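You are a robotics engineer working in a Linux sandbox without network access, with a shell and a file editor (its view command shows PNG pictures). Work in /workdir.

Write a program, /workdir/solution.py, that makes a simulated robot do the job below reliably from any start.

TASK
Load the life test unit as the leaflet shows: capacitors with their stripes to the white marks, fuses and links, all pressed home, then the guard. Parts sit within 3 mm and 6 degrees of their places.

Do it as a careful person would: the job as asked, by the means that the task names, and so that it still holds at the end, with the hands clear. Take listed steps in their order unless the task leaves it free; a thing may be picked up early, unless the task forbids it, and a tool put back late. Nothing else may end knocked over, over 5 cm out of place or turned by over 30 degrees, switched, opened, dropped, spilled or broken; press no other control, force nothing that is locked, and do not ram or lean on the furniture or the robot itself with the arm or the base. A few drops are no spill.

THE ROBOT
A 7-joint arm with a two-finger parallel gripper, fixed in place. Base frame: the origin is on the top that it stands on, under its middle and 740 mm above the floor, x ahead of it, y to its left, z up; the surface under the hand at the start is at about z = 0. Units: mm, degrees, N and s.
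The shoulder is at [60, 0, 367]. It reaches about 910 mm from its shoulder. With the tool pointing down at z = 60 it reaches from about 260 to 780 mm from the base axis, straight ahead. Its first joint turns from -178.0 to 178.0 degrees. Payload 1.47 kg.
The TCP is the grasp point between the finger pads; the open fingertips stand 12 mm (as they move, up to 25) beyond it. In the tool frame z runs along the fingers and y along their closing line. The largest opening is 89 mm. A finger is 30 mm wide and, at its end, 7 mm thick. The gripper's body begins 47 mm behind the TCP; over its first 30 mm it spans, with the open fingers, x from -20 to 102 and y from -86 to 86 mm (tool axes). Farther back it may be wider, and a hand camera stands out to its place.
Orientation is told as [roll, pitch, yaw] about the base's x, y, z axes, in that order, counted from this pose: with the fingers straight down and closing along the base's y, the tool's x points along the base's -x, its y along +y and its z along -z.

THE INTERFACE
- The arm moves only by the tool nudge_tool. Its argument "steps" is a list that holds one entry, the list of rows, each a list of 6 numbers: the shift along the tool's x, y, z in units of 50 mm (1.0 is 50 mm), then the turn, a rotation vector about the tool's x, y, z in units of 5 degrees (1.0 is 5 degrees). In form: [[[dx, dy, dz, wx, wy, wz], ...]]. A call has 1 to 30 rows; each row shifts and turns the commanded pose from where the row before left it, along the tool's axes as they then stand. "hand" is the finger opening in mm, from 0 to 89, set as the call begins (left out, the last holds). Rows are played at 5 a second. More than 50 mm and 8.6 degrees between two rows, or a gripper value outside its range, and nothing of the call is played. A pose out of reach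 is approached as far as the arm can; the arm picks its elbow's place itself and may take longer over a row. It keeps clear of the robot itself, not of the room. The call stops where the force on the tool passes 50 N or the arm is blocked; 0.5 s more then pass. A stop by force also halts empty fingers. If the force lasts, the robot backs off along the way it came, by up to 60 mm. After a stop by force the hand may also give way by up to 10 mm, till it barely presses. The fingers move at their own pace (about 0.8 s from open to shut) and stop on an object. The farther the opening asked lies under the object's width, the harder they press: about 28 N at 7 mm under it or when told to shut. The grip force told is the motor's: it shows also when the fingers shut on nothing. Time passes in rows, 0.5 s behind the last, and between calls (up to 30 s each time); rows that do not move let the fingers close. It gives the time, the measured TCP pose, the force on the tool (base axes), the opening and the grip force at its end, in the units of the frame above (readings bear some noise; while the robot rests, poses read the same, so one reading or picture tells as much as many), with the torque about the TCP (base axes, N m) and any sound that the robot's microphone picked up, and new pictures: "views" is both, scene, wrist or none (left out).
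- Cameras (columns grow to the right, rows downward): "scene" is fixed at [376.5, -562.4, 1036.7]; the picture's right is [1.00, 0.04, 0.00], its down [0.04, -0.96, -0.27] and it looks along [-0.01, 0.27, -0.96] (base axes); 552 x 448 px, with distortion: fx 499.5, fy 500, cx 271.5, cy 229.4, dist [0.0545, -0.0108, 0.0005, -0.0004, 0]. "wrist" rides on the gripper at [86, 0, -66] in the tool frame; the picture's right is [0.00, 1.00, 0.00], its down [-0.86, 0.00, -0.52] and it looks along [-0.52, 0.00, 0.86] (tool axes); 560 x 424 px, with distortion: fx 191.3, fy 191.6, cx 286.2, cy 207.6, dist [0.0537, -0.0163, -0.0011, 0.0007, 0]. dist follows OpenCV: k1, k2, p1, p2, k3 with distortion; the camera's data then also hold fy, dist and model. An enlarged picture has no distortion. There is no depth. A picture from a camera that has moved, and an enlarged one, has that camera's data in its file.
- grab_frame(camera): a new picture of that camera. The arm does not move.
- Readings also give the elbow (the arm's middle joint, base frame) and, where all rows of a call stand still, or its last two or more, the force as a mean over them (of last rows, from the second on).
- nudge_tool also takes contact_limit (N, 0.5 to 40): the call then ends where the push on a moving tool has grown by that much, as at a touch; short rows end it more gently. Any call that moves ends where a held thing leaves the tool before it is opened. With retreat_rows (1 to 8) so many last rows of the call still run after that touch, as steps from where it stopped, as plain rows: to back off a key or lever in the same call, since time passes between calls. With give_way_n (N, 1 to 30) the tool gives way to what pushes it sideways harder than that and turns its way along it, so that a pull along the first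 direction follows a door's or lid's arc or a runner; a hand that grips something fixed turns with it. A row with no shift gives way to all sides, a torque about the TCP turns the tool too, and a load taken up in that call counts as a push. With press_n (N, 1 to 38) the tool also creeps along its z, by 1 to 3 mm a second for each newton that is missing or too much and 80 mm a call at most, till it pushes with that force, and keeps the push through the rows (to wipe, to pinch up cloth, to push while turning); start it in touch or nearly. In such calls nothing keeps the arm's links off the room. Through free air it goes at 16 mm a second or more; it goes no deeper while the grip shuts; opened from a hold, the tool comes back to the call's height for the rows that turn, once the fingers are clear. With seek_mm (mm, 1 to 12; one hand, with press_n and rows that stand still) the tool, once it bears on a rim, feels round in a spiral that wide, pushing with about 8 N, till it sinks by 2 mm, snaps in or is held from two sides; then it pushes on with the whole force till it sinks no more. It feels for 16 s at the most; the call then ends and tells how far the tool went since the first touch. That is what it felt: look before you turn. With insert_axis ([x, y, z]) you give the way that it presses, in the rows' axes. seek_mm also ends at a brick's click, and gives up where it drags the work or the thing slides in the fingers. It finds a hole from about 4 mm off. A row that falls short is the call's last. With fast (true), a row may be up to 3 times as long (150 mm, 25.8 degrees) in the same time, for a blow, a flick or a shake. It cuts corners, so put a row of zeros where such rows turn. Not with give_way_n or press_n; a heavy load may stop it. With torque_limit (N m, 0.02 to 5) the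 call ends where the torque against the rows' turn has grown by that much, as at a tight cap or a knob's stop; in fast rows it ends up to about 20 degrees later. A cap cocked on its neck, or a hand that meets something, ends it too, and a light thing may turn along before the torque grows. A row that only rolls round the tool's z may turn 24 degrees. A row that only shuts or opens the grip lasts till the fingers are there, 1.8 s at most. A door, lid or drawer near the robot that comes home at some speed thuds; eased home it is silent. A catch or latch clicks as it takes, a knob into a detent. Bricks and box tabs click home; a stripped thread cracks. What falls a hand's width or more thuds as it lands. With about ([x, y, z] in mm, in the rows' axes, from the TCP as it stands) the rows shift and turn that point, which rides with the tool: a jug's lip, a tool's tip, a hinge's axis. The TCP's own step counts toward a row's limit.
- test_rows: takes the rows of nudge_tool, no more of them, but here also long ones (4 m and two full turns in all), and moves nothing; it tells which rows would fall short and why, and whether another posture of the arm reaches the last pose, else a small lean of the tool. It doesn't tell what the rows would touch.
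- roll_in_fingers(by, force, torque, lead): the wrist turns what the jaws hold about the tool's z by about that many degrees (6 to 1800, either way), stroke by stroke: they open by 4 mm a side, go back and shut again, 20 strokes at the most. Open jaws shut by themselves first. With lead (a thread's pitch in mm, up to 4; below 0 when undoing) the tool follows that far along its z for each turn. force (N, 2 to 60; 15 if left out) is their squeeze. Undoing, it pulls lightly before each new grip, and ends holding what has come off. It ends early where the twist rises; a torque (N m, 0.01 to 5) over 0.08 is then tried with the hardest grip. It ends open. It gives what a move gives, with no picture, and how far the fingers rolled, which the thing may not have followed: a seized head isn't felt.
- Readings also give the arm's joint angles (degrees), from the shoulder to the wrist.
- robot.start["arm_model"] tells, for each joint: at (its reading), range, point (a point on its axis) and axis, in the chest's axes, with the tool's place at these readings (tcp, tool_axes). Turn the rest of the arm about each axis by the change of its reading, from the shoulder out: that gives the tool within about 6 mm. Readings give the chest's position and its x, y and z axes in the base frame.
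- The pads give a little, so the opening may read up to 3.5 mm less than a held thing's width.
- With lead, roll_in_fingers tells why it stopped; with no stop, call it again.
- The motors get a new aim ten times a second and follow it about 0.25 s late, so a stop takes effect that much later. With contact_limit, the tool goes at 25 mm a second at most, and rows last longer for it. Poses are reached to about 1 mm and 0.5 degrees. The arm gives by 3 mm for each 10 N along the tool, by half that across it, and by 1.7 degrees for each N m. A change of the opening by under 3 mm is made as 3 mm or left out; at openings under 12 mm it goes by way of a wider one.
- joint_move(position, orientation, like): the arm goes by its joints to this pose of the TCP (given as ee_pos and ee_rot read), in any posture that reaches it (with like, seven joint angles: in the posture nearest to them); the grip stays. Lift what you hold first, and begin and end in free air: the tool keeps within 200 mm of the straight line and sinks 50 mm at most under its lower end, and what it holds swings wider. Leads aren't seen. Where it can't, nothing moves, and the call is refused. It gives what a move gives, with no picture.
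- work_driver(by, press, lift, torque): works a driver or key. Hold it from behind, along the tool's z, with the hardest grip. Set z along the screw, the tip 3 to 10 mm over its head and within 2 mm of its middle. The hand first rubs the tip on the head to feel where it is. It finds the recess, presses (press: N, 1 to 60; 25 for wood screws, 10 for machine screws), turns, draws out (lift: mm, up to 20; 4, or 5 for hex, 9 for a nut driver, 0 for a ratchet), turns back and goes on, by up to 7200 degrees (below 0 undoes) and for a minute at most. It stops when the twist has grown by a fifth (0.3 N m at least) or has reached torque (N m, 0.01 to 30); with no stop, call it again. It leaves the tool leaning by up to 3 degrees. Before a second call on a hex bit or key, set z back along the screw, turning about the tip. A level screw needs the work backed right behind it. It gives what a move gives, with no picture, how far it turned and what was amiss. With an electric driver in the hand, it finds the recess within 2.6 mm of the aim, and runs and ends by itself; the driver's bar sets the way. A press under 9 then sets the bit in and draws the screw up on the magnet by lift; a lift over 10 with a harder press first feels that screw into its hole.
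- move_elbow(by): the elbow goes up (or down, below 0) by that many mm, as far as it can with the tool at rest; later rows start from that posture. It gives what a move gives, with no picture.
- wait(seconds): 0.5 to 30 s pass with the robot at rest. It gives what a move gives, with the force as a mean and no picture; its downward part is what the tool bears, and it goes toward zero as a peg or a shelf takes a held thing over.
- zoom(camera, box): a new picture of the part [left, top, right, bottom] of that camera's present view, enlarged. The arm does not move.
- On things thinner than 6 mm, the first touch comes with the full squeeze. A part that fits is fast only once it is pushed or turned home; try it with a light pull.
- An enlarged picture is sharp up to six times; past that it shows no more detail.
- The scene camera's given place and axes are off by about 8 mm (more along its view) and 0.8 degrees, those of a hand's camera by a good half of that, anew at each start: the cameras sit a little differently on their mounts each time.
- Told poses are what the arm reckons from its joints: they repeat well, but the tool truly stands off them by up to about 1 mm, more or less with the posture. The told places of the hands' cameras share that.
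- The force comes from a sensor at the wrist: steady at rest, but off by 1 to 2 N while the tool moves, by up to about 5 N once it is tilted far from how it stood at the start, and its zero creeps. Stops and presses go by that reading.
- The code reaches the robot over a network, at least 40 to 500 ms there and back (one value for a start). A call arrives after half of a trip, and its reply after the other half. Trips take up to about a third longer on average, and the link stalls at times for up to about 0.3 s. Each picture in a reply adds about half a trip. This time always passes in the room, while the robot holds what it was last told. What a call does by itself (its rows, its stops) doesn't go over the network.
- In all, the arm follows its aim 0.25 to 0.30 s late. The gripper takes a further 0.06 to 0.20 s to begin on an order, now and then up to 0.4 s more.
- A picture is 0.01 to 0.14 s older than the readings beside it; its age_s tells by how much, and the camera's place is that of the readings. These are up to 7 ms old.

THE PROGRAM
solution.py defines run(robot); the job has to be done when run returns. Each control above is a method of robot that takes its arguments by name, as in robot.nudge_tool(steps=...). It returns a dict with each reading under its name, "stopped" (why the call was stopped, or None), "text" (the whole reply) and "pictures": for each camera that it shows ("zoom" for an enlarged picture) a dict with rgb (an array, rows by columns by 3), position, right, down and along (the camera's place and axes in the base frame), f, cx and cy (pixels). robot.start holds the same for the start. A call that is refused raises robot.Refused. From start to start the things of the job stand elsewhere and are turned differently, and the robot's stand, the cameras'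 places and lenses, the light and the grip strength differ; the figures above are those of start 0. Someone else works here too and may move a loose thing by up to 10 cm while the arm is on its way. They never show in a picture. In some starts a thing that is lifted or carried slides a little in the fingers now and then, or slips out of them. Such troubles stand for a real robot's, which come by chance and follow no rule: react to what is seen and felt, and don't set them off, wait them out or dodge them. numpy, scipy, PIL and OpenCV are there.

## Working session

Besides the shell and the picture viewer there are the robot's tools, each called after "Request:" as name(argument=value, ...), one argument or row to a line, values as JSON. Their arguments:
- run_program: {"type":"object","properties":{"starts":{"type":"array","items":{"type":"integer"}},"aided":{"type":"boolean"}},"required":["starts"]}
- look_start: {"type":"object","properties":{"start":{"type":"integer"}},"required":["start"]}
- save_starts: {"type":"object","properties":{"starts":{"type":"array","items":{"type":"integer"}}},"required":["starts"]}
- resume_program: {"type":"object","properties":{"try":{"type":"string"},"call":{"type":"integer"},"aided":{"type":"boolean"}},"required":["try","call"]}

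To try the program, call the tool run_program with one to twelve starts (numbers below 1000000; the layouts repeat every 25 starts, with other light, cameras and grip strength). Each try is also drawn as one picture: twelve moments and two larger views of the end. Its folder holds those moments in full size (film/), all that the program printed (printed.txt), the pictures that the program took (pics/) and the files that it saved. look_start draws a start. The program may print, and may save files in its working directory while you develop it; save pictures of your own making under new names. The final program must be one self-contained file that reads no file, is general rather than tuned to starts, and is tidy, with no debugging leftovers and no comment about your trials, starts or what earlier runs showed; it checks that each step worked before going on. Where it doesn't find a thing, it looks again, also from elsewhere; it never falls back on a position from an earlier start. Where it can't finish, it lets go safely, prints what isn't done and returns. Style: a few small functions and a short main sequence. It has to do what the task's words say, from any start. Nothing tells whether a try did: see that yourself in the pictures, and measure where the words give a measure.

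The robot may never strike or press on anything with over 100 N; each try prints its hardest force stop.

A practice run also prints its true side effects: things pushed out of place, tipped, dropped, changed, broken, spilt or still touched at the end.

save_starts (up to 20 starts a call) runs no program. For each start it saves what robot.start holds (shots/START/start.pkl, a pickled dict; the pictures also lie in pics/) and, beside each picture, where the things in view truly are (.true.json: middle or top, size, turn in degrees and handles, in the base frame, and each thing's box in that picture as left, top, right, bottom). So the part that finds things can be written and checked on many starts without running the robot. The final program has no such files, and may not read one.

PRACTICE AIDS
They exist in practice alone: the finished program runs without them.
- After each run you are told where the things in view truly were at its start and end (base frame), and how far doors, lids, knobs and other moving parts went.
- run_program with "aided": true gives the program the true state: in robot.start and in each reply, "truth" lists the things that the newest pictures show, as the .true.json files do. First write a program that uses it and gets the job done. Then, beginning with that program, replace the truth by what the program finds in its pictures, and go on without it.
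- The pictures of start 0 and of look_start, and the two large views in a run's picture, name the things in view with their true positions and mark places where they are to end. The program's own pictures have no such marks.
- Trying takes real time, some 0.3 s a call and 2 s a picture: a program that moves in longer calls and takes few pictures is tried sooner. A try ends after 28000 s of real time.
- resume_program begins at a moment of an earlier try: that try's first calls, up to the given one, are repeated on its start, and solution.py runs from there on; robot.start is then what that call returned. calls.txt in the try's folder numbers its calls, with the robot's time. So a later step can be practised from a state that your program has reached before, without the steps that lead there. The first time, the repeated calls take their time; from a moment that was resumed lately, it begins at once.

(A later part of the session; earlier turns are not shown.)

```bash
cd /workdir; cat src/f_fit.py src/g_plan.py
```

```text
# ---------------------------------------------------------------- fitting a part's pose to pictures

# Rows of skin: point, normal times area, material. Rows of edges: point, length along it, the two normals.
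Shape = namedtuple("Shape", "skin edges")
BODY, STRIPE, LID, PIN = range(4)


def edge_rows(a, b, first, second):
    count = int(norm(b - a) / 3.5) + 1
    return [np.r_[a + (b - a) * (i + 0.5) / count, (b - a) / count, first, second] for i in range(count)]


def convex_piece(corners, spacing):
    """Points spread over the hull of these corners, and the hull's edges."""
    hull = ConvexHull(corners)
    normals, (a, b, c) = hull.equations[:, :3], np.swapaxes(corners[hull.simplices], 0, 1)
    count = int(hull.area / spacing ** 2)
    face = np.searchsorted(np.cumsum(norm(np.cross(b - a, c - a)) / 2), (np.arange(count) + 0.5) * hull.area / count)
    u, v = np.sort(np.arange(1, count + 1)[:, None] * [0.7548777, 0.5698403] % 1, 1).T[..., None]
    skin = np.c_[a[face] * u + b[face] * (v - u) + c[face] * (1 - v), normals[face] * hull.area / count]
    edges = []
    for i, (triangle, neighbours) in enumerate(zip(hull.simplices, hull.neighbors)):
        for k, j in enumerate(neighbours):
            start, end = corners[np.delete(triangle, k)]
            if i < j and normals[i] @ normals[j] < 0.9999 and norm(end - start) > 1.9:
                edges += edge_rows(start, end, normals[i], normals[j])
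    return skin, np.array(edges).reshape(-1, 12)


def capacitor_markings(radius, top):
    """The borders of the stripe, of the bare lid and of the white tab on it."""
    rows = []
    for a, b in zip(circle(radius + 0.1, 1.5 - top, [-21, 21]), circle(radius + 0.1, top - 1.5, [-21, 21])):
        rows += edge_rows(a, b, a * [1, 1, 0] / radius, np.zeros(3))
    lid = circle(0.74 * radius, top + 0.1, np.arange(30, 331, 15))
    tab = np.array([(-4, 5.5 - radius), (-4, 1 - radius), (4, 1 - radius), (4, 5.5 - radius), (-4, 5.5 - radius)])
    for path in (lid, np.c_[tab, np.full(5, top + 0.4)]):
        for a, b in zip(path, path[1:]):
            rows += edge_rows(a, b, UP, np.zeros(3))
    return np.array(rows)


@cache
def shape_of(kind):
    half, bevel, signs = np.array(kind.size) / 2, kind.bevel, grid([-1, 1], [-1, 1], [-1, 1])
    low, tip = -half[2], -half[2] - kind.pin_length
    if kind.family == "capacitor":
        corners = [circle(half[0] - a, side * (half[2] - b)) for a, b in ((0, bevel), (bevel, 0)) for side in (-1, 1)]
        pins = [np.vstack([circle(0.9, z, np.arange(0, 360, 60)) for z in (low, tip)]) + [0, y, 0] for y in (-5, 5)]
    else:
        spokes = grid([0, 1], [0, 1], [0, 1])[1:]
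        corners = [sign * (half - bevel + bevel * spokes / norm(spokes)[:, None]) for sign in signs]
        pins = {"fuse": [grid([x - 4.1, x + 4.1], [-0.5, 0.5], [low, tip]) for x in (-8, 8)], "guard": [],
                "link": [np.vstack([circle(2, z, np.arange(0, 360, 45)) for z in (low, tip + 1)]) + [x, 0, 0]
                         for x in (-9.5, 9.5)]}[kind.family]
    pieces = [convex_piece(np.vstack(corners), np.sqrt(half[0] * half[2]) / 4)] + [convex_piece(pin, 3.2) for pin in pins]
    skin, edges = (np.vstack(rows) for rows in zip(*pieces))
    x, y, z = skin[:, :3].T
    material = np.where(z < low - 0.01, PIN, BODY)
    if kind.family == "capacitor":
        material[(z > half[2] - 0.01) & (np.hypot(x, y) < 0.74 * half[0])] = LID
        material[(y < 5 - half[0]) & (np.abs(x) < 0.34 * half[0]) & (z > low + bevel)] = STRIPE
        edges = np.vstack([edges, capacitor_markings(half[0], half[2])])
    return Shape(np.c_[skin, material], edges)


def unhidden(kind, points, eyes):
    """False for those points of the pins that lie behind the body."""
    half = np.array(kind.size) / 2
    under, above = -half[2] - points[:, 2], eyes[:, 2] - points[:, 2]
    crossing = points[:, :2] + (eyes - points)[:, :2] * (under / np.maximum(above, 1e-6))[:, None]
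    inside = norm(crossing) < half[0] if kind.family == "capacitor" else (np.abs(crossing) < half[:2]).all(1)
    return (under < 0.01) | ~inside


def carry(poses, points):
    """Carry each point by a pose of its own."""
    return np.einsum("nij,nj->ni", poses[:, :3, :3], points) + poses[:, :3, 3]


class Evidence:
    """What one view tells about a part of this kind: its colours and its edges."""

    def __init__(self, view, kind, place):
        self.view, self.kind, self.shape = copy(view), kind, shape_of(kind)
        self.scale = view.f / view.depth(place)
        smooth = blur(view.rgb, max(0.7, 0.2 * self.scale))
        red, blue, light = tints(smooth)
        self.body, white = shade(smooth, kind.colour), shade(smooth, "white")
        pin = shade(smooth, "gold" if kind is LINK else "metal")
        self.materials = np.dstack([2 * self.body - 1, 1.5 * white - self.body - 0.5, 0.3 - 1.3 * self.body,
                                    1.5 * pin - self.body - 0.3])
        if kind.family == "fuse":
            self.materials[..., BODY] = np.maximum(self.materials[..., BODY], ramp(light, 235, 248) - 1.05)
        self.tones = np.dstack([red, blue, 0.6 * np.log(light + 8)])
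        dx, dy = (cv2.Sobel(self.tones, -1, *order, scale=self.scale / 8) for order in ((1, 0), (0, 1)))
        xx, xy, yy = (dx * dx).sum(2), (dx * dy).sum(2), (dy * dy).sum(2)
        grain = np.dstack([xx - yy, 2 * xy]) / (xx + yy + 0.02)[..., None]
        self.grains = {width: blur(grain, width * self.scale) * np.hypot(1, 1.6 * width) for width in (1.2, 0.4)}

    def outline(self, poses):
        """The edges that show for each pose: its index, the points, their pixels and the edges' run in pixels."""
        edges, eyes = self.shape.edges, apply(inverse(poses), [self.view.pose[:3, 3]])[:, 0]
        first, second = (eyes @ n.T > (edges[:, :3] * n).sum(1) for n in (edges[:, 6:9], edges[:, 9:]))
        which, row = np.nonzero(first != second)
        keep = unhidden(self.kind, edges[row, :3], eyes[which])
        which, edges = which[keep], edges[row[keep]]
        pixels = self.view.project(carry(poses[which], edges[:, :3]))
        return which, edges[:, :3], pixels, self.view.project(carry(poses[which], edges[:, :3] + edges[:, 3:6])) - pixels

    def score(self, poses, width):
        skin, eyes = self.shape.skin, apply(inverse(poses), [self.view.pose[:3, 3]])[:, 0]
        areas = (eyes @ skin[:, 3:6].T - (skin[:, :3] * skin[:, 3:6]).sum(1)) / norm(eyes)[:, None]
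        which, row = np.nonzero(areas > 0)
        values = sample(self.materials, self.view.project(carry(poses[which], skin[row, :3])))
        values = values[np.arange(len(row)), skin[row, 6].astype(int)] * unhidden(self.kind, skin[row, :3], eyes[which])
        facing = areas[which, row] / norm(skin[:, 3:6])[row]
        region = np.bincount(which, values * areas[which, row] * np.where(values < 0, ramp(facing, 0, 0.45), 1), len(poses))
        which, _, pixels, run = self.outline(poses)
        double = np.c_[run[:, 1] ** 2 - run[:, 0] ** 2, -2 * run[:, 0] * run[:, 1]] / (norm(run) + 1e-6)[:, None]
        along = (sample(self.grains[width], pixels) * double).sum(1) / self.scale
        return region + 4 * np.bincount(which, along - 0.25 * norm(run) / self.scale, len(poses))

    def misses(self, T, reach):
        """For each edge point its place, image normal, the way (mm) to the edge found within reach, and weights."""
        _, points, pixels, run = self.outline(T[None])
        normals = run[:, ::-1] * [1, -1] / (norm(run) + 1e-6)[:, None]
        steps = np.arange(-reach - 0.2, reach + 0.21, 0.1)
        lines = pixels[:, None] + normals[:, None] * steps[:, None] * self.scale
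        tones = sum(sample(self.tones, lines + run[:, None] * s) for s in (-0.25, 0, 0.25)) / 3
        slope = norm(tones[:, 4:] - tones[:, :-4]) / 0.4
        crest = np.c_[np.zeros(len(slope), bool), (slope[:, 1:-1] >= slope[:, :-2]) & (slope[:, 1:-1] > slope[:, 2:])]
        best = (np.sqrt(slope[:, :-1]) * crest * np.exp(-0.5 * (steps[2:-3] / reach) ** 2)).argmax(1)
        a, b, c = (slope[np.arange(len(best)), np.maximum(best + k, 0)] for k in (-1, 0, 1))
        way = steps[2 + best] + 0.05 * (a - c) / np.minimum(a - 2 * b + c, -1e-6)
        lengths = norm(run) / self.scale * self.view.shows(pixels, 3)
        return points, normals, way, lengths, ramp(b, 0.04, 0.15) * (best > 0)


def climb(score, poses, spreads, width, brood=14):
    """Improve each pose by random steps of shrinking size; returns the poses and scores, best first."""
    for spread in spreads:
        steps = RANDOM.normal(size=(len(poses), brood, 6)) * spread * np.array([1, 1, 1, 4, 4, 4])
        steps[:, 0] = 0
        steps[:, 1::2] *= 0.4
        young = poses[:, None] @ twist(steps)
        scores = score(young.reshape(-1, 4, 4), width).reshape(len(poses), brood)
        poses = young[np.arange(len(poses)), scores.argmax(1)]
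    return poses[np.argsort(-scores.max(1))], np.sort(scores.max(1))[::-1]


def likenesses(kind):
    """The turns that leave a part's body looking nearly the same."""
    if kind.family == "capacitor":
        return (turn("y", [0, 180])[:, None] @ turn("z", np.arange(0, 360, 15))).reshape(-1, 4, 4)
    return turn("y", [0, 90, 180, 270])


def polish(evidences, T, prior=None):
    """Draw the pose onto the edges; also tells for each view the share of the outline that has an edge under it.

    Views may slide a little against each other, as the arm's told poses are not exact.
    `prior` maps poses to further residuals, each scaled so that 1 counts like an edge point 1 mm off.
    """
    probes, count = twist(np.vstack([np.zeros(6), 0.01 * np.eye(6)])), len(evidences)
    slides = np.zeros(2 * count)
    for reach in (1.8, 1.6, 1.2, 0.8, 0.8, 0.6, 0.6):
        rows, support = [], []
        for evidence, own in zip(evidences, np.eye(count)):
            points, normals, way, lengths, strength = evidence.misses(T, reach)
            moved = (evidence.view.project(apply(T @ probes, points)) * normals).sum(2) / evidence.scale
            weights = np.sqrt(lengths / 3 * strength / (1 + (way / reach * 3) ** 2))
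            rows.append(np.c_[100 * (moved[1:] - moved[0]).T, np.kron(own, normals), way] * weights[:, None])
            support.append((lengths * strength * (np.abs(way) < 0.4)).sum() / max(lengths.sum(), 60))
        if prior:
            extra = prior(T @ probes)
            rows.append(np.c_[100 * (extra[1:] - extra[0]).T, np.zeros((len(extra[0]), 2 * count)), -extra[0]])
        stiffness = np.r_[[0.1] * 3, [0.03] * 3, [0.8 if count > 1 else 100] * 2 * count]
        rows = np.vstack(rows + [np.c_[np.diag(stiffness), -stiffness * np.r_[np.zeros(6), slides]]])
        step = np.linalg.lstsq(rows[:, :-1], rows[:, -1], rcond=None)[0]
        T, slides = T @ twist(step[:6]), slides + step[6:]
        for evidence, slide in zip(evidences, step[6:].reshape(-1, 2)):
            evidence.view.centre = evidence.view.centre + slide * evidence.scale
    return T, np.array(support)


Fit = namedtuple("Fit", "pose support colour margin")


def colour_share(evidence, T):
    """How much of the body that faces the camera has the part's colour."""
    skin = evidence.shape.skin
    eye = apply(inverse(T), [evidence.view.pose[:3, 3]])
    areas = np.maximum(((eye - skin[:, :3]) * skin[:, 3:6]).sum(1), 0) * (skin[:, 6] == BODY)
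    return np.average(sample(evidence.body, evidence.view.project(apply(T, skin[:, :3]))), weights=areas)


def fit_part(views, kind, place, radius):
    """A part near this place, in any attitude, from two or more views; `margin` is its lead over the reversed pose."""
    evidences = [Evidence(view, kind, place) for view in views]

    def score(poses, width):
        return sum(evidence.score(poses, width) for evidence in evidences)

    offsets = grid(*[np.arange(-radius, radius + 1, 2.0)] * 2, np.arange(-20, 21, 2.0))
    mass = sum(sample(blur(e.body, 7 * e.scale), e.view.project(place + offsets)) for e in evidences)
    middle = place + offsets[(mass / len(views) - 0.15 * (norm(offsets) / radius) ** 2).argmax()]
    poses = pose(Rotation.random(1200, RANDOM).as_matrix(), middle + 2.5 * RANDOM.normal(size=(1200, 3)))
    poses, _ = climb(score, poses[np.argsort(-score(poses, 1.2))[:30]], np.geomspace(3.5, 1.2, 9), 1.2)
    for count, width, spreads in ((8, 1.2, np.geomspace(1.5, 0.5, 7)), (4, 0.4, np.geomspace(0.8, 0.25, 7))):
        twins = poses[:count, None] @ likenesses(kind)
        scores = score(twins.reshape(-1, 4, 4), width).reshape(count, 2, -1)
        twins = twins.reshape(count, 2, -1, 4, 4)[np.arange(count)[:, None], [0, 1], scores.argmax(2)]
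        poses, scores = climb(score, twins.reshape(-1, 4, 4), spreads, width)
    reverse = scores[poses[:, :3, 2] @ poses[0, :3, 2] < 0.5]
    T, support = polish(evidences, poses[0])
    return Fit(T, support, np.array([colour_share(e, T) for e in evidences]), scores[0] - reverse.max(initial=-999))


def refit(view, kind, T, prior, spread):
    """Follow a known part in one view. It is taken to be about where it was, unless another pose fits clearly better.

    `prior(poses, trust)` gives residuals that hold what one view can't tell.
    """
    evidence = Evidence(view, kind, T[:3, 3])

    def score(poses, width):
        return evidence.score(poses, width) - 25 * (prior(poses, 0.2) ** 2).sum(1)

    stayed, (support,) = polish([evidence], T, lambda poses: prior(poses, 1))
    if support < 0.85:
        poses, _ = climb(score, np.repeat(T[None], 12, 0), np.geomspace(spread, 0.6, 10), 1.2)
        poses, _ = climb(score, poses[:4], np.geomspace(0.6, 0.2, 5), 0.4)
        moved, (better,) = polish([evidence], poses[0], lambda poses: prior(poses, 0.2))
        if better > support + 0.1:
            stayed, support = moved, better
    return Fit(stayed, support, colour_share(evidence, stayed), 0)


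# ---------------------------------------------------------------- choosing grips

Grips = namedtuple("Grips", "pose width cost")
Move = namedtuple("Move", "grip width opening way_in goal way_out postures cost")
HOVER = 45.0


@cache
def grips_of(kind):
    """Tool poses in the part's frame, with the width held and a cost that grows as the pads' hold shrinks."""
    width, depth, height = kind.size
    if kind.family == "capacitor":
        sides = [(turn("z", a), width, (2.5, height / 2 - 1), 0) for a in range(0, 360, 15)]
    else:
        sides = ([(turn("z", a), depth, (width / 2 - 1, height / 2 - 1), 0) for a in (0, 180)]
                 + [(turn("z", a), width, (depth / 2 - 1, height / 2 - 1), 0) for a in (90, 270)]
                 + [(shift(z=-kind.pin_length / 2) @ turn("x", a), height + kind.pin_length, (10, 1.5), 5) for a in (90, 270)])
    step = 15 if kind.family == "capacitor" else 7.5
    lean, aside, reach = grid(np.arange(0, 360, step), np.arange(-20, 21, 4), np.arange(-10, 15, step / 4)).T
    poses, widths, costs = [], [], []
    for side, held, patch, extra in sides:
        tools = turn("y", lean) @ pose(DOWN) @ shift(aside, 0, reach - fingertip(held))
        face = grid(np.linspace(-0.85, 0.85, 7) * patch[0], [0], np.linspace(-0.92, 0.92, 13) * patch[1])
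        x, _, z = np.moveaxis(apply(inverse(tools), face), -1, 0)
        on = (np.abs(x) < 15) & (z < fingertip(held) - 0.5) & (z > -5)
        count = np.maximum(on.sum(1), 1)
        spread = np.sqrt(12 * sum((v * v * on).sum(1) / count - ((v * on).sum(1) / count) ** 2 for v in (x, z)) + 1e-6)
        good = (spread > 8) & (on.mean(1) > 0.17)
        poses.append(side @ tools[good])
        widths.append(np.full(good.sum(), held))
        costs.append((extra + 2 * (1 - on.mean(1)) ** 2 + 3 * ramp(spread, 17, 8) + np.abs(aside) / 25)[good])
    return Grips(*map(np.concatenate, (poses, widths, costs)))


def lean_of(tools):
    return np.degrees(np.arccos(np.clip(-tools[..., 2, 2], -1, 1)))


def strain(tools):
    """A rough cost of tool poses for the arm, from the lean and from where the wrist must be."""
    wrist = apply(tools, [(0, 0, -260)])[..., 0, :] - [60, 0, 367]
    return ((lean_of(tools) / 55) ** 2 + 4 * ramp(norm(wrist), 560, 760)
            + 4 * ramp(norm(wrist[..., :2]), 300, 120) + 100 * (norm(wrist) > 800))


def hand_gaps(tools, widths, slack, solids, sweep=True):
    """The gap round the hand at each pose; its body has to keep 5 mm more than the fingers."""
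    gaps = np.zeros(len(tools))
    for width in np.unique(widths):
        fingers = finger_spheres(width + slack, width if sweep else None)
        gaps[widths == width] = gap_of(np.vstack([fingers, PALM + [0, 0, 0, 5]]), tools[widths == width], solids)
    return gaps


def ways_back(tools, widths, slack, solids):
    """For each pose the better way to back off, upwards between the fingers or along the tool, and its gap."""
    along, across = -tools[:, :3, 2], tools[:, :3, 1]
    upwards = UP - across * across[:, 2:]
    ways = np.stack([upwards / norm(upwards)[:, None], along])
    gaps = np.array([np.min([hand_gaps(pose(p=way * far) @ tools, widths, slack, solids, False) - 0.05 * far
                             for far in (7, 16, 28, HOVER)], 0) for way in ways])
    best = (gaps[1] > gaps[0] + 2) & (gaps[0] < 3)
    return ways[best.astype(int), np.arange(len(tools))], gaps[best.astype(int), np.arange(len(tools))]


def plan_move(arm, joints, kind, start, goals, goal_costs, floor, solids, most_lean=70, slacks=(10, 5)):
    """The best way found to take a part from its pose to one of the goals with one grip, or None."""
    grips = grips_of(kind)
    if kind.family == "capacitor":
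        level = np.degrees(np.arctan2(start[2, 1], start[2, 0])) if abs(start[2, 2]) < 0.98 else 0
        grips = grips._replace(pose=turn("z", level) @ grips.pose)
    picks = start @ grips.pose
    tips = grid([-16, 16], [-12, 12], [23.5])
    usable = np.flatnonzero((lean_of(picks) < 70) & (np.abs(picks[:, 2, 1]) < 0.6) & (apply(picks, tips)[..., 2].min(1) > -4))
    usable = usable[np.min(lean_of(goals[:, None, :3, :3] @ grips.pose[usable, :3, :3]), 0) < most_lean]
    usable = usable[hand_gaps(picks[usable], grips.width[usable], 5, floor) > 0.9]
    for slack in slacks:
        gaps = hand_gaps(picks[usable], grips.width[usable], slack, solids)
        free = usable[gaps > 0.5]
        costs = grips.cost[free] + strain(picks[free]) + 2 * ramp(gaps[gaps > 0.5], 4, 0) + 2 * np.abs(picks[free, 2, 1])
        keep = np.argsort(costs + RANDOM.random(len(costs)))[:60000 // len(goals)]
        free, costs = free[keep], costs[keep]
        puts = goals[None] @ grips.pose[free, None]
        totals = costs[:, None] + goal_costs + strain(puts) + 100 * (lean_of(puts) > most_lean)
        order = np.argsort((totals + RANDOM.random(totals.shape)).ravel())[:(totals < 100).sum()]
        for batch in np.array_split(order, len(order) // 400 + 1)[:12]:
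            i, j = np.unravel_index(batch, totals.shape)
            gaps = hand_gaps(puts[i, j], grips.width[free[i]], 6, floor + solids)
            total = totals[i, j] + 2 * ramp(gaps, 4, 0)
            best = np.flatnonzero(gaps > 1)[:40]
            i, j, total = free[i[best]], j[best], total[best]
            if not len(best):
                continue
            ends = [picks[i], goals[j] @ grips.pose[i]]
            (way_in, gap_in), (way_out, gap_out) = (ways_back(tools, grips.width[i], room, floor + solids)
                                                    for tools, room in zip(ends, (slack, 6)))
            postures = []
            for tools, way in zip(ends, (way_in, way_out)):
                q, cost = arm.postures(tools, floor + solids, joints)
                q, arrived = arm.solve(pose(p=way * HOVER) @ tools, q, 12)
                total = total + cost / 2 + np.where(arrived, 0, np.inf)
                postures.append(q)
            total[np.minimum(gap_in, gap_out) < 0] = np.inf
            k = total.argmin()
            if np.isfinite(total[k]):
                width = grips.width[i[k]]
                return Move(grips.pose[i[k]], width, width + slack, way_in[k], goals[j[k]], way_out[k],
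                            [q[k] for q in postures], total[k] + (slack < 10))
    return None
```

```bash
cd /workdir; cat src/h_bench.py src/i_work.py dev/note.py dev/res.py dev/e4.py dev/e5.py dev/ns.py dev/lib.py dev/tp.py
```

```text
# ---------------------------------------------------------------- what is where

class Part:
    def __init__(self, kind, T):
        self.kind, self.pose = kind, T


class Bench:
    """The robot's picture of the bench, and the looks that keep it true."""

    def __init__(self, hand, eye):
        self.hand, self.eye = hand, eye
        self.unit = self.kit = self.leaflet = None
        self.parts, self.filled, self.views, self.rejected = [], [], [], []

    def floor(self):
        return ROOM + kit_solids(self.kit)[:1]

    def obstacles(self, but=None):
        fitted = [Part(socket.kind, seat(self.unit, socket)) for socket in self.filled]
        return (kit_solids(self.kit)[1:] + unit_solids(self.unit) + leaflet_solids(self.leaflet) + STAND
                + [solid for part in self.parts + fitted if part is not but for solid in part_solids(part.kind, part.pose)])

    def solids(self, but=None):
        return self.floor() + self.obstacles(but)

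    def glance(self):
        """Rough places of the unit, the board and the leaflet from the scene camera."""
        view = self.eye.scene()
        score, self.unit = search_unit(view, flat(*view.at_height(view.centre, 0)[:2], 0), 450)
        if score < 0.3:
            raise Setback("the unit is not in the scene picture")
        self.kit = search_kit([view], self.unit)[1]
        self.leaflet = search_leaflet([view], self.kit)[1] @ shift(y=-25)

    def calibrate(self):
        views, seen = [], []

        def fresh(tools):
            return -np.minimum(np.min([apart(T, tools)[1] for T in seen], 0), 75) / 25 if seen else 0

        for sights in [[sight(0, 0)]] + [[sight(28, bearing + d) for d in (-25, 0, 25)] for bearing in range(0, 360, 90)]:
            with suppress(Setback):
                views.append(self.eye.look(apply(self.unit, [(0, -10, 35)])[0], 215, sights, [240, 280], self.solids(), fresh))
                seen.append(self.hand.pose)
        self.eye.mount, self.unit, self.eye.gains = calibrate(views, self.unit)

    def survey(self, leans=(0, 15, 30), aside=0):
        """Picture the whole board and the table round it."""
        self.views, self.rejected = [], []
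        for x, y in [(-280, -85), (-280, 150), (0, 150), (0, -85), (280, -85), (280, 150)]:
            with suppress(Setback):
                point = apply(self.kit, [(x + aside, y, 15)])[0]
                self.views.append(self.eye.look(point, 380, sights_round(*leans), [330, 400], self.solids()))
        if len(self.views) < 3:
            raise Setback("the board can't be looked over")
        kit = search_kit(self.views, self.kit, 110, np.arange(-12, 13, 3))[1]
        self.kit = align(self.views, kit, holder_landmarks(), (5, 2.5))
        self.leaflet = search_leaflet(self.views, self.kit)[1]

    def measure(self, kind, place, radius=16, but=None):
        """Look at a part from several sides till its pose is sure."""
        views, used = [], []

        def fresh(tools):
            sights = place - (tools @ self.eye.on_tool)[:, :3, 3]
            return 25 * np.maximum(sights / norm(sights)[:, None] @ np.transpose(used) - 0.72, 0).max(1) if used else 0

        while len(views) < 5:
            views.append(self.eye.look(place, 50 + 2 * radius, sights_round(0, 15, 32, 45), [190, 240], self.solids(but), fresh))
            used.append((place - views[-1].pose[:3, 3]) / norm(place - views[-1].pose[:3, 3]))
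            if len(views) < 2:
                continue
            fit = fit_part(views, kind, place, radius)
            lowest = apply(fit.pose, shape_of(kind).skin[:, :3])[:, 2].min()
            good = (fit.support > 0.7) & (fit.colour.max() > 0.35) & (lowest > -4.5)
            note("measure", kind, fit, views)
            if good.sum() >= 2 and (fit.margin > 120 or kind is GUARD or len(views) > 3):
                return fit.pose @ turn("x", 180 * (kind is GUARD and fit.pose[2, 2] < 0))
            if not good.any() and (len(views) > 2 or fit.colour.max() < 0.2 or lowest < -7):
                break
        raise Setback(f"no {name_of(kind)} is there")

    def loose(self, kind):
        return [part for part in self.parts if part.kind is kind]

    def lacking(self, kind):
        """How many parts of this kind are neither fitted nor known."""
        wanted = 1 if kind is GUARD else sum(socket.kind is kind and socket not in self.filled for socket in SOCKETS)
        return wanted - len(self.loose(kind))

    def find(self, kind):
        """Measure the likeliest places in the last survey till no part of this kind is lacking."""
        others = unit_solids(self.unit)[:7] + leaflet_solids(self.leaflet) + STAND
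        others += [part_solids(part.kind, part.pose)[0] for part in self.parts]
        others += kit_solids(self.kit)[1:] * (kind is LINK)
        for place in spot_parts(self.views, kind, self.kit, others)[0][:self.lacking(kind) + 4]:
            taken = [part.pose[:3, 3] for part in self.parts if part.kind is not GUARD] + [p for k, p in self.rejected if k is kind]
            if self.lacking(kind) <= 0 or any(norm((place - p)[:2]) < 14 for p in taken):
                continue
            self.rejected.append((kind, place))
            with suppress(Setback):
                T = self.measure(kind, place)
                if all(norm(T[:3, 3] - part.pose[:3, 3]) > 8 for part in self.parts):
                    self.parts.append(Part(kind, T))

    def find_unit(self):
        """Look at the unit anew, in case it has shifted."""
        landmarks = [mark for socket in SOCKETS if socket not in self.filled for mark in socket_landmarks(socket)]
        view = self.eye.look(apply(self.unit, [(0, -10, 35)])[0], 230, sights_round(0, 12), [250, 300], self.solids())
        self.unit = align([view], self.unit, landmarks, (3, 1.5), 1)
        return view


# ---------------------------------------------------------------- handling a part

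def resting(T):
    """A prior for a part that lies as before, but may have been shifted and turned on the bench."""
    def residuals(poses, trust):
        change = poses - T
        return np.c_[0.5 * change[:, 2, 3], 15 * change[:, 2, :3], 0.1 * trust * change[:, :2, 3], 3 * trust * change[:, 0, :3]]
    return residuals


def clamped(kind, tool, grip):
    """A prior for a part that is squared by the pads, but may have slid and turned between them."""
    def residuals(poses, trust):
        held = inverse(tool) @ poses
        change = held - inverse(grip)
        square = held[:, 1, 2:3] if kind.family == "capacitor" else (held[:, :3, :3] @ grip[:3, 1])[:, ::2]
        return np.c_[20 * square, change[:, :3, 3] * [0.25 * trust, 0.2, 0.25 * trust],
                     10 * trust * change[:, :3, 2], 1.5 * trust * change[:, :3, 0]]
    return residuals


class Worker:
    """Takes parts up, puts them down and presses them home."""

    def __init__(self, bench):
        self.bench, self.hand, self.eye = bench, bench.hand, bench.eye
        self.part = self.grip = self.width = None

    def reach(self, target):
        """A straight move through free air that is corrected till it ends on the spot."""
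        hand, aim = self.hand, target
        for _ in range(3):
            stopped = hand.line(aim)
            if stopped:
                raise Setback(f"the hand met something: {stopped}")
            hand.rest()
            far, angle = apart(hand.pose, target)
            note("reach", untwist(inverse(target) @ hand.pose).round(2))
            if far < 0.3 and angle < 0.25:
                return
            aim = aim @ inverse(hand.pose) @ target
        if far > 2 or angle > 1.5:
            raise Setback("the hand did not get to its place")

    def take(self, part, move):
        hand, tool = self.hand, part.pose @ move.grip
        hand.grip(move.opening)
        hand.travel(pose(p=move.way_in * HOVER) @ tool, self.bench.solids(), move.postures[0])
        hand.rest()
        view = self.eye.snap(part.pose[:3, 3], 80)
        fit = refit(view, part.kind, part.pose, resting(part.pose), 2)
        far, angle = apart(part.pose, fit.pose)
        note("hover", part.kind, fit, far, angle, [view])
        if fit.support < 0.45 or far > 4:
            raise Setback(f"the {name_of(part.kind)} has moved")
        tool = pose(p=(fit.pose - part.pose)[:3, 3] * [1, 1, 0]) @ tool
        hand.line(pose(p=move.way_in * 14) @ tool, contact_limit=8) or hand.line(tool, contact_limit=5)
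        short = (hand.pose - tool)[:3, 3] @ move.way_in
        note("down", hand.reading["stopped"], (hand.pose - tool)[:3, 3], hand.reading["ft_force"])
        if short > 3:
            raise Setback("the fingers landed on something")
        if hand.reading["stopped"]:
            hand.line(pose(p=move.way_in) @ hand.pose)
        grip = inverse(pose(p=(fit.pose - part.pose)[:3, 3] * [1, 1, 0]) @ part.pose) @ hand.pose
        hand.grip(max(move.width - 9, 0))
        note("grip", hand.width, move.width, hand.reading["grasp_force"], hand.reading["ft_force"])
        if not -4.5 < hand.width - move.width < 2:
            raise Setback("the grip is not on the part")
        self.part, self.width = part, hand.width
        self.hold(grip)
        self.bench.parts.remove(part)
        hand.line(pose(p=move.way_in * HOVER) @ hand.pose, 12)
        self.check_hold()

    def hold(self, grip):
        kind = self.part.kind
        self.grip = grip
        points = apply(inverse(grip), shape_of(kind).skin[::3, :3])
        self.hand.load = np.c_[points, np.full(len(points), 1.5)]

    def check_hold(self):
        """See how the part sits in the fingers now."""
        self.hand.rest()
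        if self.hand.width < self.width - 3:
            raise Setback("the part has slipped out")
        kind, expected = self.part.kind, self.hand.pose @ inverse(self.grip)
        view = self.eye.snap(expected[:3, 3], 70)
        tool = self.eye.tool_at(view)
        fit = refit(view, kind, expected, clamped(kind, tool, self.grip), 2.5)
        note("held", kind, fit, untwist(inverse(expected) @ fit.pose).round(1), [view])
        if fit.support < 0.5:
            raise Setback("the part in the fingers can't be made out")
        self.hold(inverse(fit.pose) @ tool)

    def carry(self, goal, posture):
        """Bring the held part to just above its goal, looking at it on the way."""
        hand, solids = self.hand, self.bench.solids()
        above = shift(z=HOVER) @ goal @ self.grip
        (posture,), (arrived,) = hand.arm.solve(above[None], posture[None], 15)
        hand.travel(above, solids, posture if arrived else None)
        self.check_hold()

    def release(self, way):
        hand = self.hand
        hand.grip(self.width + 8)
        self.part, hand.load = None, hand.load[:0]
        hand.line(pose(p=way * HOVER) @ hand.pose, 12)

    def put(self, move):
        """Set the held part down on a holder or on the board."""
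        hand, part = self.hand, self.part
        self.carry(move.goal, move.postures[1])
        self.reach(shift(z=9) @ move.goal @ self.grip)
        hand.line(shift(z=-4) @ move.goal @ self.grip, 2, contact_limit=2)
        part.pose = hand.pose @ inverse(self.grip)
        note("put", hand.reading["stopped"], inverse(move.goal) @ part.pose, hand.rest())
        if part.pose[2, 3] - move.goal[2, 3] > 2.5: raise Setback("not down")
        self.release(move.way_out)
        self.bench.parts.append(part)


import time as _time, pickle as _pickle, traceback as _tb
np.set_printoptions(precision=2,suppress=True,linewidth=200)
_N={'n':0,'hand':None}
def _overlay(view,kind,T,size=240,span=62):
    e=Evidence(view,kind,T[:3,3]); _,_,px,run=e.outline(T[None]); c=view.project(T[:3,3]); k=size/(span*e.scale)
    M=np.array([[k,0,size/2-k*c[0]],[0,k,size/2-k*c[1]]]); im=cv2.warpAffine(np.clip(view.rgb,0,255).astype('u1'),M,(size,size),flags=cv2.INTER_AREA)
    for p,r in zip(px,run):
        a,b=((p+s*r-c)*k+size/2 for s in (-.25,.25)); cv2.line(im,tuple(np.round(np.clip(a,-999,999)*16).astype(int)),tuple(np.round(np.clip(b,-999,999)*16).astype(int)),(0,255,0),1,cv2.LINE_AA,4)
    return im
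def _fmt(a):
    if isinstance(a,Kind): return name_of(a)
    if isinstance(a,Fit): return f"at {a.pose[:3,3].round(1)} z{a.pose[:3,2].round(2)} sup {np.round(a.support,2)} col {np.round(a.colour,2)} mar {a.margin:.0f}"
    if isinstance(a,Socket): return f"socket{SOCKETS.index(a)}"
    if isinstance(a,(float,np.floating)): return f"{a:.2f}"
    if isinstance(a,np.ndarray) and a.shape==(4,4): return str(untwist(a).round(1))
    return str(a)
def note(*a):
    views=[v for x in a if isinstance(x,list) for v in x if isinstance(v,View)]
    a=[x for x in a if not(isinstance(x,list) and x and isinstance(x[0],View))]; tag=''
    if views:
        _N['n']+=1; tag=f"[{_N['n']:03d}]"; kind=[x for x in a if isinstance(x,Kind)]; fit=[x for x in a if isinstance(x,Fit)]
        im=np.hstack([_overlay(v,kind[0],fit[0].pose) if fit else np.clip(v.rgb,0,255).astype('u1') for v in views]).copy()
        cv2.putText(im,f"{_N['n']} {a[0]}",(2,12),0,.42,(255,0,255),1,cv2.LINE_AA); cv2.imwrite(f"n{_N['n']:03d}.jpg",im[...,::-1])
    h=_N['hand']
    with open('log.txt','a') as f: f.write(f"t{h.reading['time']:.0f} c{_N.get('calls',0)} cpu{_time.process_time():.0f} {tag} "+' '.join(map(_fmt,a))+'\n')
_init,_call=Hand.__init__,Hand.call
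def _i(self,robot): _init(self,robot); _N['hand']=self
def _c(self,control,**k):
    _N['calls']=_N.get('calls',0)+1
    return _call(self,control,**k)
Hand.__init__,Hand.call=_i,_c
KINDS=[GUARD,BLUE,BROWN,YELLOW,RED,ORANGE,LINK]
def restore(robot,d,s):
    S=_pickle.load(open(d,'rb')); st=_pickle.load(open(f'/workdir/shots/{s}/start.pkl','rb')); now=robot.start
    class R:
        start=st
        def __getattr__(self,n): return getattr(robot,n)
    hand=Hand(R()); eye=Eye(hand); b=Bench(hand,eye); hand.rest(); hand.aim=hand.pose
    eye.mount,eye.gains,b.unit,b.kit,b.leaflet=S['mount'],S['gains'],S['unit'],S['kit'],S['leaf']
    b.parts=[Part([k for k in KINDS if k[:2]==t[:2]][0],T) for t,T in S['parts']]
    b.filled=[SOCKETS[i] for i in S.get('filled',[])]
    return hand,eye,b
def truth(hand,name,near):
    T=[t for t in hand.call('grab_frame',camera='scene')['truth'] if name in t['name']]
    T=min(T,key=lambda t:norm(np.array(t['centre'])-near)) if T else None
    note('TRUTH',T and {k:T[k] for k in('centre','yaw','tilt','foot_top_z')})
def shot(eye,P,span,tag): note(tag,[eye.snap(P,span)])
def steps_down(hand,n,d,limit=36,way=-UP):
    for i in range(n):
        r=hand.call('nudge_tool',steps=[[list(way@hand.pose[:3,:3]*d/50)+[0,0,0]]+[[0]*6]*2])
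        note('  step',hand.pose[:3,3].round(2),np.round(r['ft_force'],1),r['width'],r['stopped'],r.get('sound',''), 'click' in r['text'])
        if abs(r['ft_force'][2])>limit or r['stopped']: break

def run(robot):
    hand=Hand(robot); eye=Eye(hand); b=Bench(hand,eye)
    hand.line(shift(z=max(0,380-hand.pose[2,3]))@hand.pose,40)
    b.glance(); b.calibrate(); note('cal',eye.mount,b.unit); b.survey(); note('kit',b.kit)
    for kind in (GUARD,BLUE,BROWN,YELLOW,RED,ORANGE,LINK):
        b.find(kind); note('found',kind,b.lacking(kind))
    v=b.find_unit(); note('unit',b.unit)
    truth=hand.call('grab_frame',camera='scene')['truth']
    _pickle.dump(dict(mount=eye.mount,gains=eye.gains,unit=b.unit,kit=b.kit,leaf=b.leaflet,parts=[(tuple(p.kind),p.pose) for p in b.parts],calls=_N['calls'],truth=truth),open('state.pkl','wb'))
    print('lacking',[name_of(k) for k in (GUARD,BLUE,BROWN,YELLOW,RED,ORANGE,LINK) if b.lacking(k)],'calls',_N['calls'])
def run(robot):
    hand,eye,b=restore(robot,'/workdir/runs/010_start0/state.pkl',0); w=Worker(b)
    part=min(b.loose(BLUE),key=lambda p:norm(p.pose[:2,3]-[181,-202])); k=BLUE
    goals=np.array([b.kit@flat(x,y,a,RING_TOP+k.size[2]/2) for x,y,_ in RINGS for a in range(0,360,30)])
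    m=plan_move(hand.arm,hand.joints,k,part.pose,goals,np.zeros(len(goals)),b.floor(),b.obstacles(part),60)
    note('plan',m.cost,lean_of(part.pose@m.grip),lean_of(m.goal@m.grip),m.grip)
    w.take(part,m); w.put(m); truth(hand,'blue',part.pose[:3,3])
    part.pose=b.measure(k,part.pose[:3,3],but=part)
    so=SOCKETS[0]; goal=seat(b.unit,so)
    m=plan_move(hand.arm,hand.joints,k,part.pose,goal[None],np.zeros(1),b.floor(),b.obstacles(part),10)
    note('plan',m.cost,lean_of(part.pose@m.grip),lean_of(m.goal@m.grip),m.grip)
    w.take(part,m); b.find_unit(); goal=seat(b.unit,so); w.carry(goal,m.postures[1])
    w.reach(shift(z=15)@goal@w.grip); w.check_hold(); w.reach(shift(z=14)@goal@w.grip); shot(eye,goal[:3,3],110,'above'); note('seat at',(goal@w.grip)[:3,3])
    hand.line(shift(z=9)@goal@w.grip); steps_down(hand,26,1); shot(eye,goal[:3,3],110,'in'); truth(hand,'blue',goal[:3,3]); w.check_hold(); hand.aim=hand.pose; w.release(UP); truth(hand,'blue',goal[:3,3])
    note(hand.reading['text'])
import sys,glob,cv2,numpy as np
# ns.py rundir [first last | list]: sheet of note pictures
d=sys.argv[1]; fs=sorted(glob.glob(d+'/n[0-9]*.jpg'))
if len(sys.argv)>2:
    want=set()
    for a in sys.argv[2:]:
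        want|=set(range(int(a.split('-')[0]),int(a.split('-')[-1])+1))
    fs=[f for f in fs if int(f[-7:-4]) in want]
rows=[[]];W=1920
for f in fs:
    im=cv2.imread(f)
    if sum(i.shape[1] for i in rows[-1])+im.shape[1]>W: rows.append([])
    rows[-1].append(im)
out=[]
for r in rows:
    h=max(i.shape[0] for i in r); r=np.hstack([np.pad(i,((0,h-i.shape[0]),(0,0),(0,0))) for i in r]); out.append(r)
w=max(r.shape[1] for r in out)
cv2.imwrite('/workdir/dev/a.png',np.vstack([np.pad(r,((0,0),(0,w-r.shape[1]),(0,0))) for r in out]))
import glob,pickle,json,time,os
for _f in sorted(glob.glob('/workdir/src/[a-y]_*.py')): exec(compile(open(_f).read(),_f,'exec'))
np.set_printoptions(precision=2,suppress=True,linewidth=170)
def wr(n,im): cv2.imwrite('/workdir/dev/'+n,np.ascontiguousarray(np.clip(im,0,255).astype('u1')[:,:,::-1]))
def start_of(s): return pickle.load(open(f'/workdir/shots/{s}/start.pkl','rb'))
def truth_of(s):
    return [t for t in json.load(open(f'/workdir/shots/{s}/pics/000_scene.true.json'))['things']]
def tile(ims,cols):
    ims=list(ims)
    while len(ims)%cols: ims.append(ims[0]*0)
    return np.vstack([np.hstack(ims[i:i+cols]) for i in range(0,len(ims),cols)])
def unpack(d,mount=np.eye(4),gains=1.0):
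    R=d['told'][:3,:3]
    return View(dict(rgb=d['rgb'],right=R[:,0],down=R[:,1],along=R[:,2],position=d['told'][:3,3],f=d['f'],cx=d['centre'][0],cy=d['centre'][1]),mount,gains)
def data(s):
    f=sorted(glob.glob(f'/workdir/runs/*_start{s}/data.pkl'))[-1]
    return pickle.load(open(f,'rb'))
KINDS=[GUARD,BLUE,BROWN,BLUE,BROWN,BLUE,BROWN,YELLOW,RED,ORANGE,LINK,LINK]
def overlay(view,kind,T,size=240,span=62,text=''):
    e=Evidence(view,kind,T[:3,3]); _,_,px,run=e.outline(T[None]); c=view.project(T[:3,3]); k=size/(span*e.scale)
    M=np.array([[k,0,size/2-k*c[0]],[0,k,size/2-k*c[1]]]); im=cv2.warpAffine(np.clip(view.rgb,0,255).astype('u1'),M,(size,size),flags=cv2.INTER_AREA)
    for p,r in zip(px,run):
        a,b=((p+s*r-c)*k+size/2 for s in (-.25,.25)); cv2.line(im,tuple(np.round(a*16).astype(int)),tuple(np.round(b*16).astype(int)),(0,255,0),1,cv2.LINE_AA,4)
    cv2.putText(im,text,(2,12),0,.42,(255,0,255),1,cv2.LINE_AA); return im
def centre_of(kind,T): return apply(T,[(0,0,-kind.pin_length/2 if kind is not GUARD else -24.5)])[0]
def scatter(sets,xr,yr,size=(900,640),step=(.2,.2)):
    im=np.full((size[1],size[0],3),255,'u1'); X=lambda x:((np.asarray(x)-xr[0])/(xr[1]-xr[0])*size[0]).astype(int); Y=lambda y:((yr[1]-np.asarray(y))/(yr[1]-yr[0])*size[1]).astype(int)
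    for x in np.arange(np.ceil(xr[0]/step[0]),xr[1]/step[0])*step[0]: cv2.line(im,(int(X(x)),0),(int(X(x)),size[1]),(220,)*3); cv2.putText(im,f'{x:.1f}',(int(X(x)),size[1]-3),0,.4,(0,0,0))
    for y in np.arange(np.ceil(yr[0]/step[1]),yr[1]/step[1])*step[1]: cv2.line(im,(0,int(Y(y))),(size[0],int(Y(y))),(220,)*3); cv2.putText(im,f'{y:.1f}',(0,int(Y(y))),0,.4,(0,0,0))
    for x,y,c in sets:
        for a,b in zip(X(x),Y(y)): cv2.rectangle(im,(int(a),int(b)),(int(a)+1,int(b)+1),c,-1)
    return im
def note(*a): pass
from lib import *
import sys
cv2.setNumThreads(1)
R=pickle.load(open('fits.pkl','rb'))
def world(s):
    d=data(s); kit,d['leaf']=pickle.load(open('kits.pkl','rb'))[s]
    P={r['i']:shift(z=1)@r['T'] for r in R if r['s']==s}
    if 0 in P: P[0]=flat(*P[0][:2,3],heading(P[0]),72.5)
    return d,kit,P
def one(s):
    d,kit,P=world(s); arm=Arm(d['start']); q=np.array([0,0,0,80,0,80,0.]); unit=d['unit']; out=[]
    floor=ROOM+kit_solids(kit)[:1]
    for i in range(1,12):
        k=KINDS[i]; t0=time.time()
        solids=kit_solids(kit)[1:]+unit_solids(unit)+leaflet_solids(d['leaf'])+STAND+sum([part_solids(KINDS[j],T) for j,T in P.items() if j!=i and (j==0 or j>6 or i<=6)],[])
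        if k.family=='capacitor':
            goals=np.array([kit@flat(x,y,a,RING_TOP+k.size[2]/2+1) for x,y,_ in RINGS for a in range(0,360,30)])
        else:
            solids+=sum([part_solids(so.kind,seat(unit,so)) for so in SOCKETS[:i-1]],[])
            goals=seat(unit,SOCKETS[i-1])@shift(z=k.pin_length-6)@turn('z',[0,180])
        m=plan_move(arm,q,k,P[i],goals,np.zeros(len(goals)),floor,solids,60)
        if m is None: out.append(f'{i}:NONE({time.time()-t0:.0f}s)')
        else:
            a,b=P[i]@m.grip,m.goal@m.grip
            out.append(f"{i}:{m.cost:.0f}|{lean_of(a):.0f}{'u' if a[2,0]>0 else 'd'}>{lean_of(b):.0f}"+('!' if m.opening-m.width<10 else '')+(f'({time.time()-t0:.0f}s)' if time.time()-t0>3 else ''))
    print(s,' '.join(out),flush=True)
if __name__=='__main__':
    for k in (BLUE,RED): print(len(grips_of(k).cost))
    from multiprocessing import Pool
    Pool(2).map(one,[int(a) for a in sys.argv[1:]] or range(25),1)
```

View /workdir/start0/pics/000_scene.png

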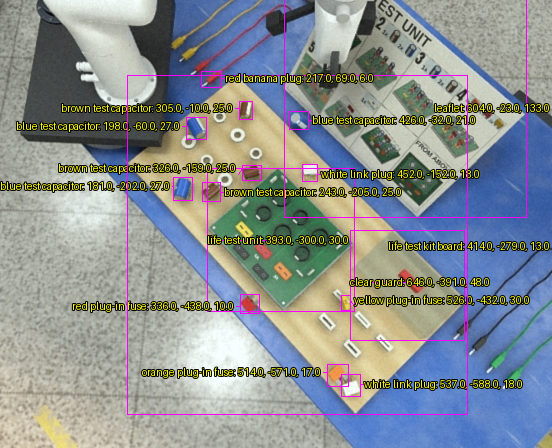

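```bash
cd /workdir; ls runs/014_start0; cat runs/014_start0/log.txt | cut -c1-260; tail -25 runs/014_start0/calls.txt | cut -c1-330
```

```text
calls.txt
film
film.png
log.txt
n001.jpg
n002.jpg
n003.jpg
n004.jpg
n005.jpg
n006.jpg
pics
printed.txt
solution.py
t182 c1 cpu1  plan 2.46 30.10 60.00 [  16.8    5.3   10.2   18.1 -118.9   10.5]
t187 c5 cpu2 [001] hover blue capacitor at [ 181.  -204.7   26.2] z[-0.19 -0.98 -0.01] sup 0.95 col 0.63 mar 0 1.09 0.53
t191 c7 cpu2  down None [ 0.16  0.17 -0.17] [0.0, -0.4, 0.2]
t192 c8 cpu2  grip 30.00 30 27.60 [-0.1, -0.3, 0.7]
t195 c11 cpu2 [002] held blue capacitor at [ 181.5 -204.8   70.7] z[-0.19 -0.98 -0.01] sup 0.88 col 0.65 mar 0 [ 0.2 -0.6  0.5  0.2 -0.5  1.1]
t195 c12 cpu2  refused joint_move was refused: it found no way there; nothing moved [-59.  12. -12. 151.  24.  47.   9.] [124.  14. -94. 148. -18.  85. 152.] [ 179.2 -214.1   88.1  -98.3  119.1   26.5] [ 255.   -12.9  234.2   63.  -106.1   36.3]
t198 c14 cpu2  refused joint_move was refused: it found no way there; nothing moved [ 32.  13. -52. 149.   3.  66.  81.] [124.  14. -94. 148. -18.  85. 152.] [ 221.3  -90.   133.7   87.1 -116.1  -44.1] [ 255.   -12.9  234.2   63.  -106.1   36.3]
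t205 c19 cpu2 [003] held blue capacitor at [248.  -27.6  83.9] z[-0. -0.  1.] sup 0.93 col 0.37 mar 0 [ 1.   0.3 -1.1 -0.   0.1 -0.2]
t208 c21 cpu2  reach [-0.43 -0.04  0.18 -0.22 -0.01  0.09]
t210 c23 cpu2  reach [ 0.49  0.36 -0.22  0.21 -0.11 -0.16]
t212 c25 cpu2  reach [ 0.17 -0.61 -0.39  0.21 -0.11 -0.16]
t215 c27 cpu2  put stopped in row 7: the force on the tool changed by as much as was asked; the commanded pose now lies on the row's line, as far along as the tool got [ 0.5 -0.5  0.   0.1 -0.1  0.4] [-1.   1.   0.5]
t217 c30 cpu2  TRUTH {'centre': [248.0, -28.0, 37.0], 'yaw': 45.0, 'tilt': 0, 'foot_top_z': [14.0, 60.0]}
t228 c38 cpu5 [004] measure blue capacitor at [247.7 -27.4  39.2] z[-0.  0.  1.] sup [0.94 0.95] col [0.47 0.58] mar 994
t228 c38 cpu6  plan 3.79 0.22 0.08 [   0.     0.    20.4   90.  -155.9   -0. ]
t235 c40 cpu7  posture differs [-78.  -0.  59. 155.  91.  14. -14.] [-90.  -1.  70. 155.  92.  14. -15.]
t238 c41 cpu7  posture differs [-134.   10.  133.  156.  165.  -32.  -94.] [-144.    8.  141.  155.  170.  -32.  -99.]
t241 c44 cpu7 [005] hover blue capacitor at [248.3 -27.4  39. ] z[0. 0. 1.] sup 0.93 col 0.51 mar 0 0.63 0.38
t245 c46 cpu7  down None [ 0.25 -0.01  0.24] [0.1, 0.1, 0.4]
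t247 c47 cpu7  grip 29.60 30 27.60 [-0.2, -0.2, 0.6]
t249 c50 cpu7 [006] held blue capacitor at [249.  -26.6  84.3] z[0.   0.02 1.  ] sup 0.93 col 0.58 mar 0 [ 0.7 -0.3  0.   0.1  1.   1.4]
150 221.1 s joint_move
151 222.7 s joint_move
152 223.8 s wait
153 223.9 s zoom
154 226.7 s joint_move
155 227.8 s wait
156 228.0 s zoom
157 232.5 s nudge_tool
158 235.1 s joint_move
159 237.7 s joint_move
160 240.2 s joint_move
161 241.3 s wait
162 241.4 s zoom
163 243.6 s nudge_tool
164 244.8 s nudge_tool
165 246.6 s nudge_tool
166 248.1 s nudge_tool
167 249.2 s wait
168 249.4 s zoom
169 251.6 s joint_move
170 254.8 s joint_move
171 256.0 s wait
172 256.1 s zoom
173 259.8 s joint_move
174 260.9 s wait
```

```bash
cd /workdir; python -c "
import json
T=json.load(open('shots/0/pics/000_scene.true.json'))
print([k for k in T])
for t in T['things']:
    print({k:v for k,v in t.items() if k not in('box',)})
" | cut -c1-420
```

```text
['time_s', 'things']
{'name': 'life test unit', 'centre': [393.0, -300.0, 30.0], 'size': [230.0, 200.0, 35.0], 'yaw': -45.0, 'tilt': 0, 'foot_top_z': [12.0, 47.0]}
{'name': 'clear guard', 'centre': [646.0, -391.0, 48.0], 'size': [190.0, 108.0, 72.0], 'yaw': -45.0, 'tilt': 0, 'foot_top_z': [12.0, 84.0]}
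{'name': 'blue test capacitor', 'centre': [181.0, -202.0, 27.0], 'size': [30.0, 30.0, 46.0], 'yaw': -11.0, 'tilt': 90, 'foot_top_z': [8.0, 46.0]}
{'name': 'brown test capacitor', 'centre': [326.0, -159.0, 25.0], 'size': [25.0, 25.0, 38.0], 'yaw': -70.0, 'tilt': 90, 'foot_top_z': [9.0, 40.0]}
{'name': 'blue test capacitor', 'centre': [426.0, -32.0, 21.0], 'size': [30.0, 30.0, 46.0], 'yaw': 34.0, 'tilt': 26, 'foot_top_z': [-7.0, 50.0]}
{'name': 'brown test capacitor', 'centre': [243.0, -205.0, 25.0], 'size': [25.0, 25.0, 38.0], 'yaw': -45.0, 'tilt': 90, 'foot_top_z': [7.0, 42.0]}
{'name': 'blue test capacitor', 'centre': [198.0, -60.0, 27.0], 'size': [30.0, 30.0, 46.0], 'yaw': -148.0, 'tilt': 90, 'foot_top_z': [6.0, 48.0]}
{'name': 'brown test capacitor', 'centre': [305.0, -10.0, 25.0], 'size': [25.0, 25.0, 38.0], 'yaw': 174.0, 'tilt': 90, 'foot_top_z': [7.0, 42.0]}
{'name': 'yellow plug-in fuse', 'centre': [526.0, -432.0, 30.0], 'size': [29.0, 9.0, 32.0], 'yaw': 107.0, 'tilt': 0, 'foot_top_z': [14.0, 46.0]}
{'name': 'red plug-in fuse', 'centre': [336.0, -438.0, 10.0], 'size': [29.0, 9.0, 32.0], 'yaw': -47.0, 'tilt': 111, 'foot_top_z': [0.0, 20.0]}
{'name': 'orange plug-in fuse', 'centre': [514.0, -571.0, 17.0], 'size': [29.0, 9.0, 32.0], 'yaw': -137.0, 'tilt': 90, 'foot_top_z': [12.0, 21.0]}
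{'name': 'white link plug', 'centre': [452.0, -152.0, 18.0], 'size': [30.0, 11.0, 34.0], 'yaw': -175.0, 'tilt': 90, 'foot_top_z': [12.0, 23.0]}
{'name': 'white link plug', 'centre': [537.0, -588.0, 18.0], 'size': [30.0, 11.0, 34.0], 'yaw': 21.0, 'tilt': 90, 'foot_top_z': [12.0, 23.0]}
{'name': 'leaflet', 'centre': [604.0, -23.0, 133.0], 'size': [420.0, 193.0, 265.0], 'yaw': -45.0, 'tilt': 0, 'foot_top_z': [0.0, 265.0]}
{'name': 'life test kit board', 'centre': [414.0, -279.0, 13.0], 'size': [700.0, 320.0, 25.0], 'yaw': -45.0, 'tilt': 0, 'foot_top_z': [0.0, 25.0]}
{'name': 'red banana plug', 'centre': [217.0, 69.0, 6.0], 'size': [12.0, 12.0, 46.0], 'yaw': -45.0, 'tilt': 90, 'foot_top_z': [0.0, 12.0]}
```

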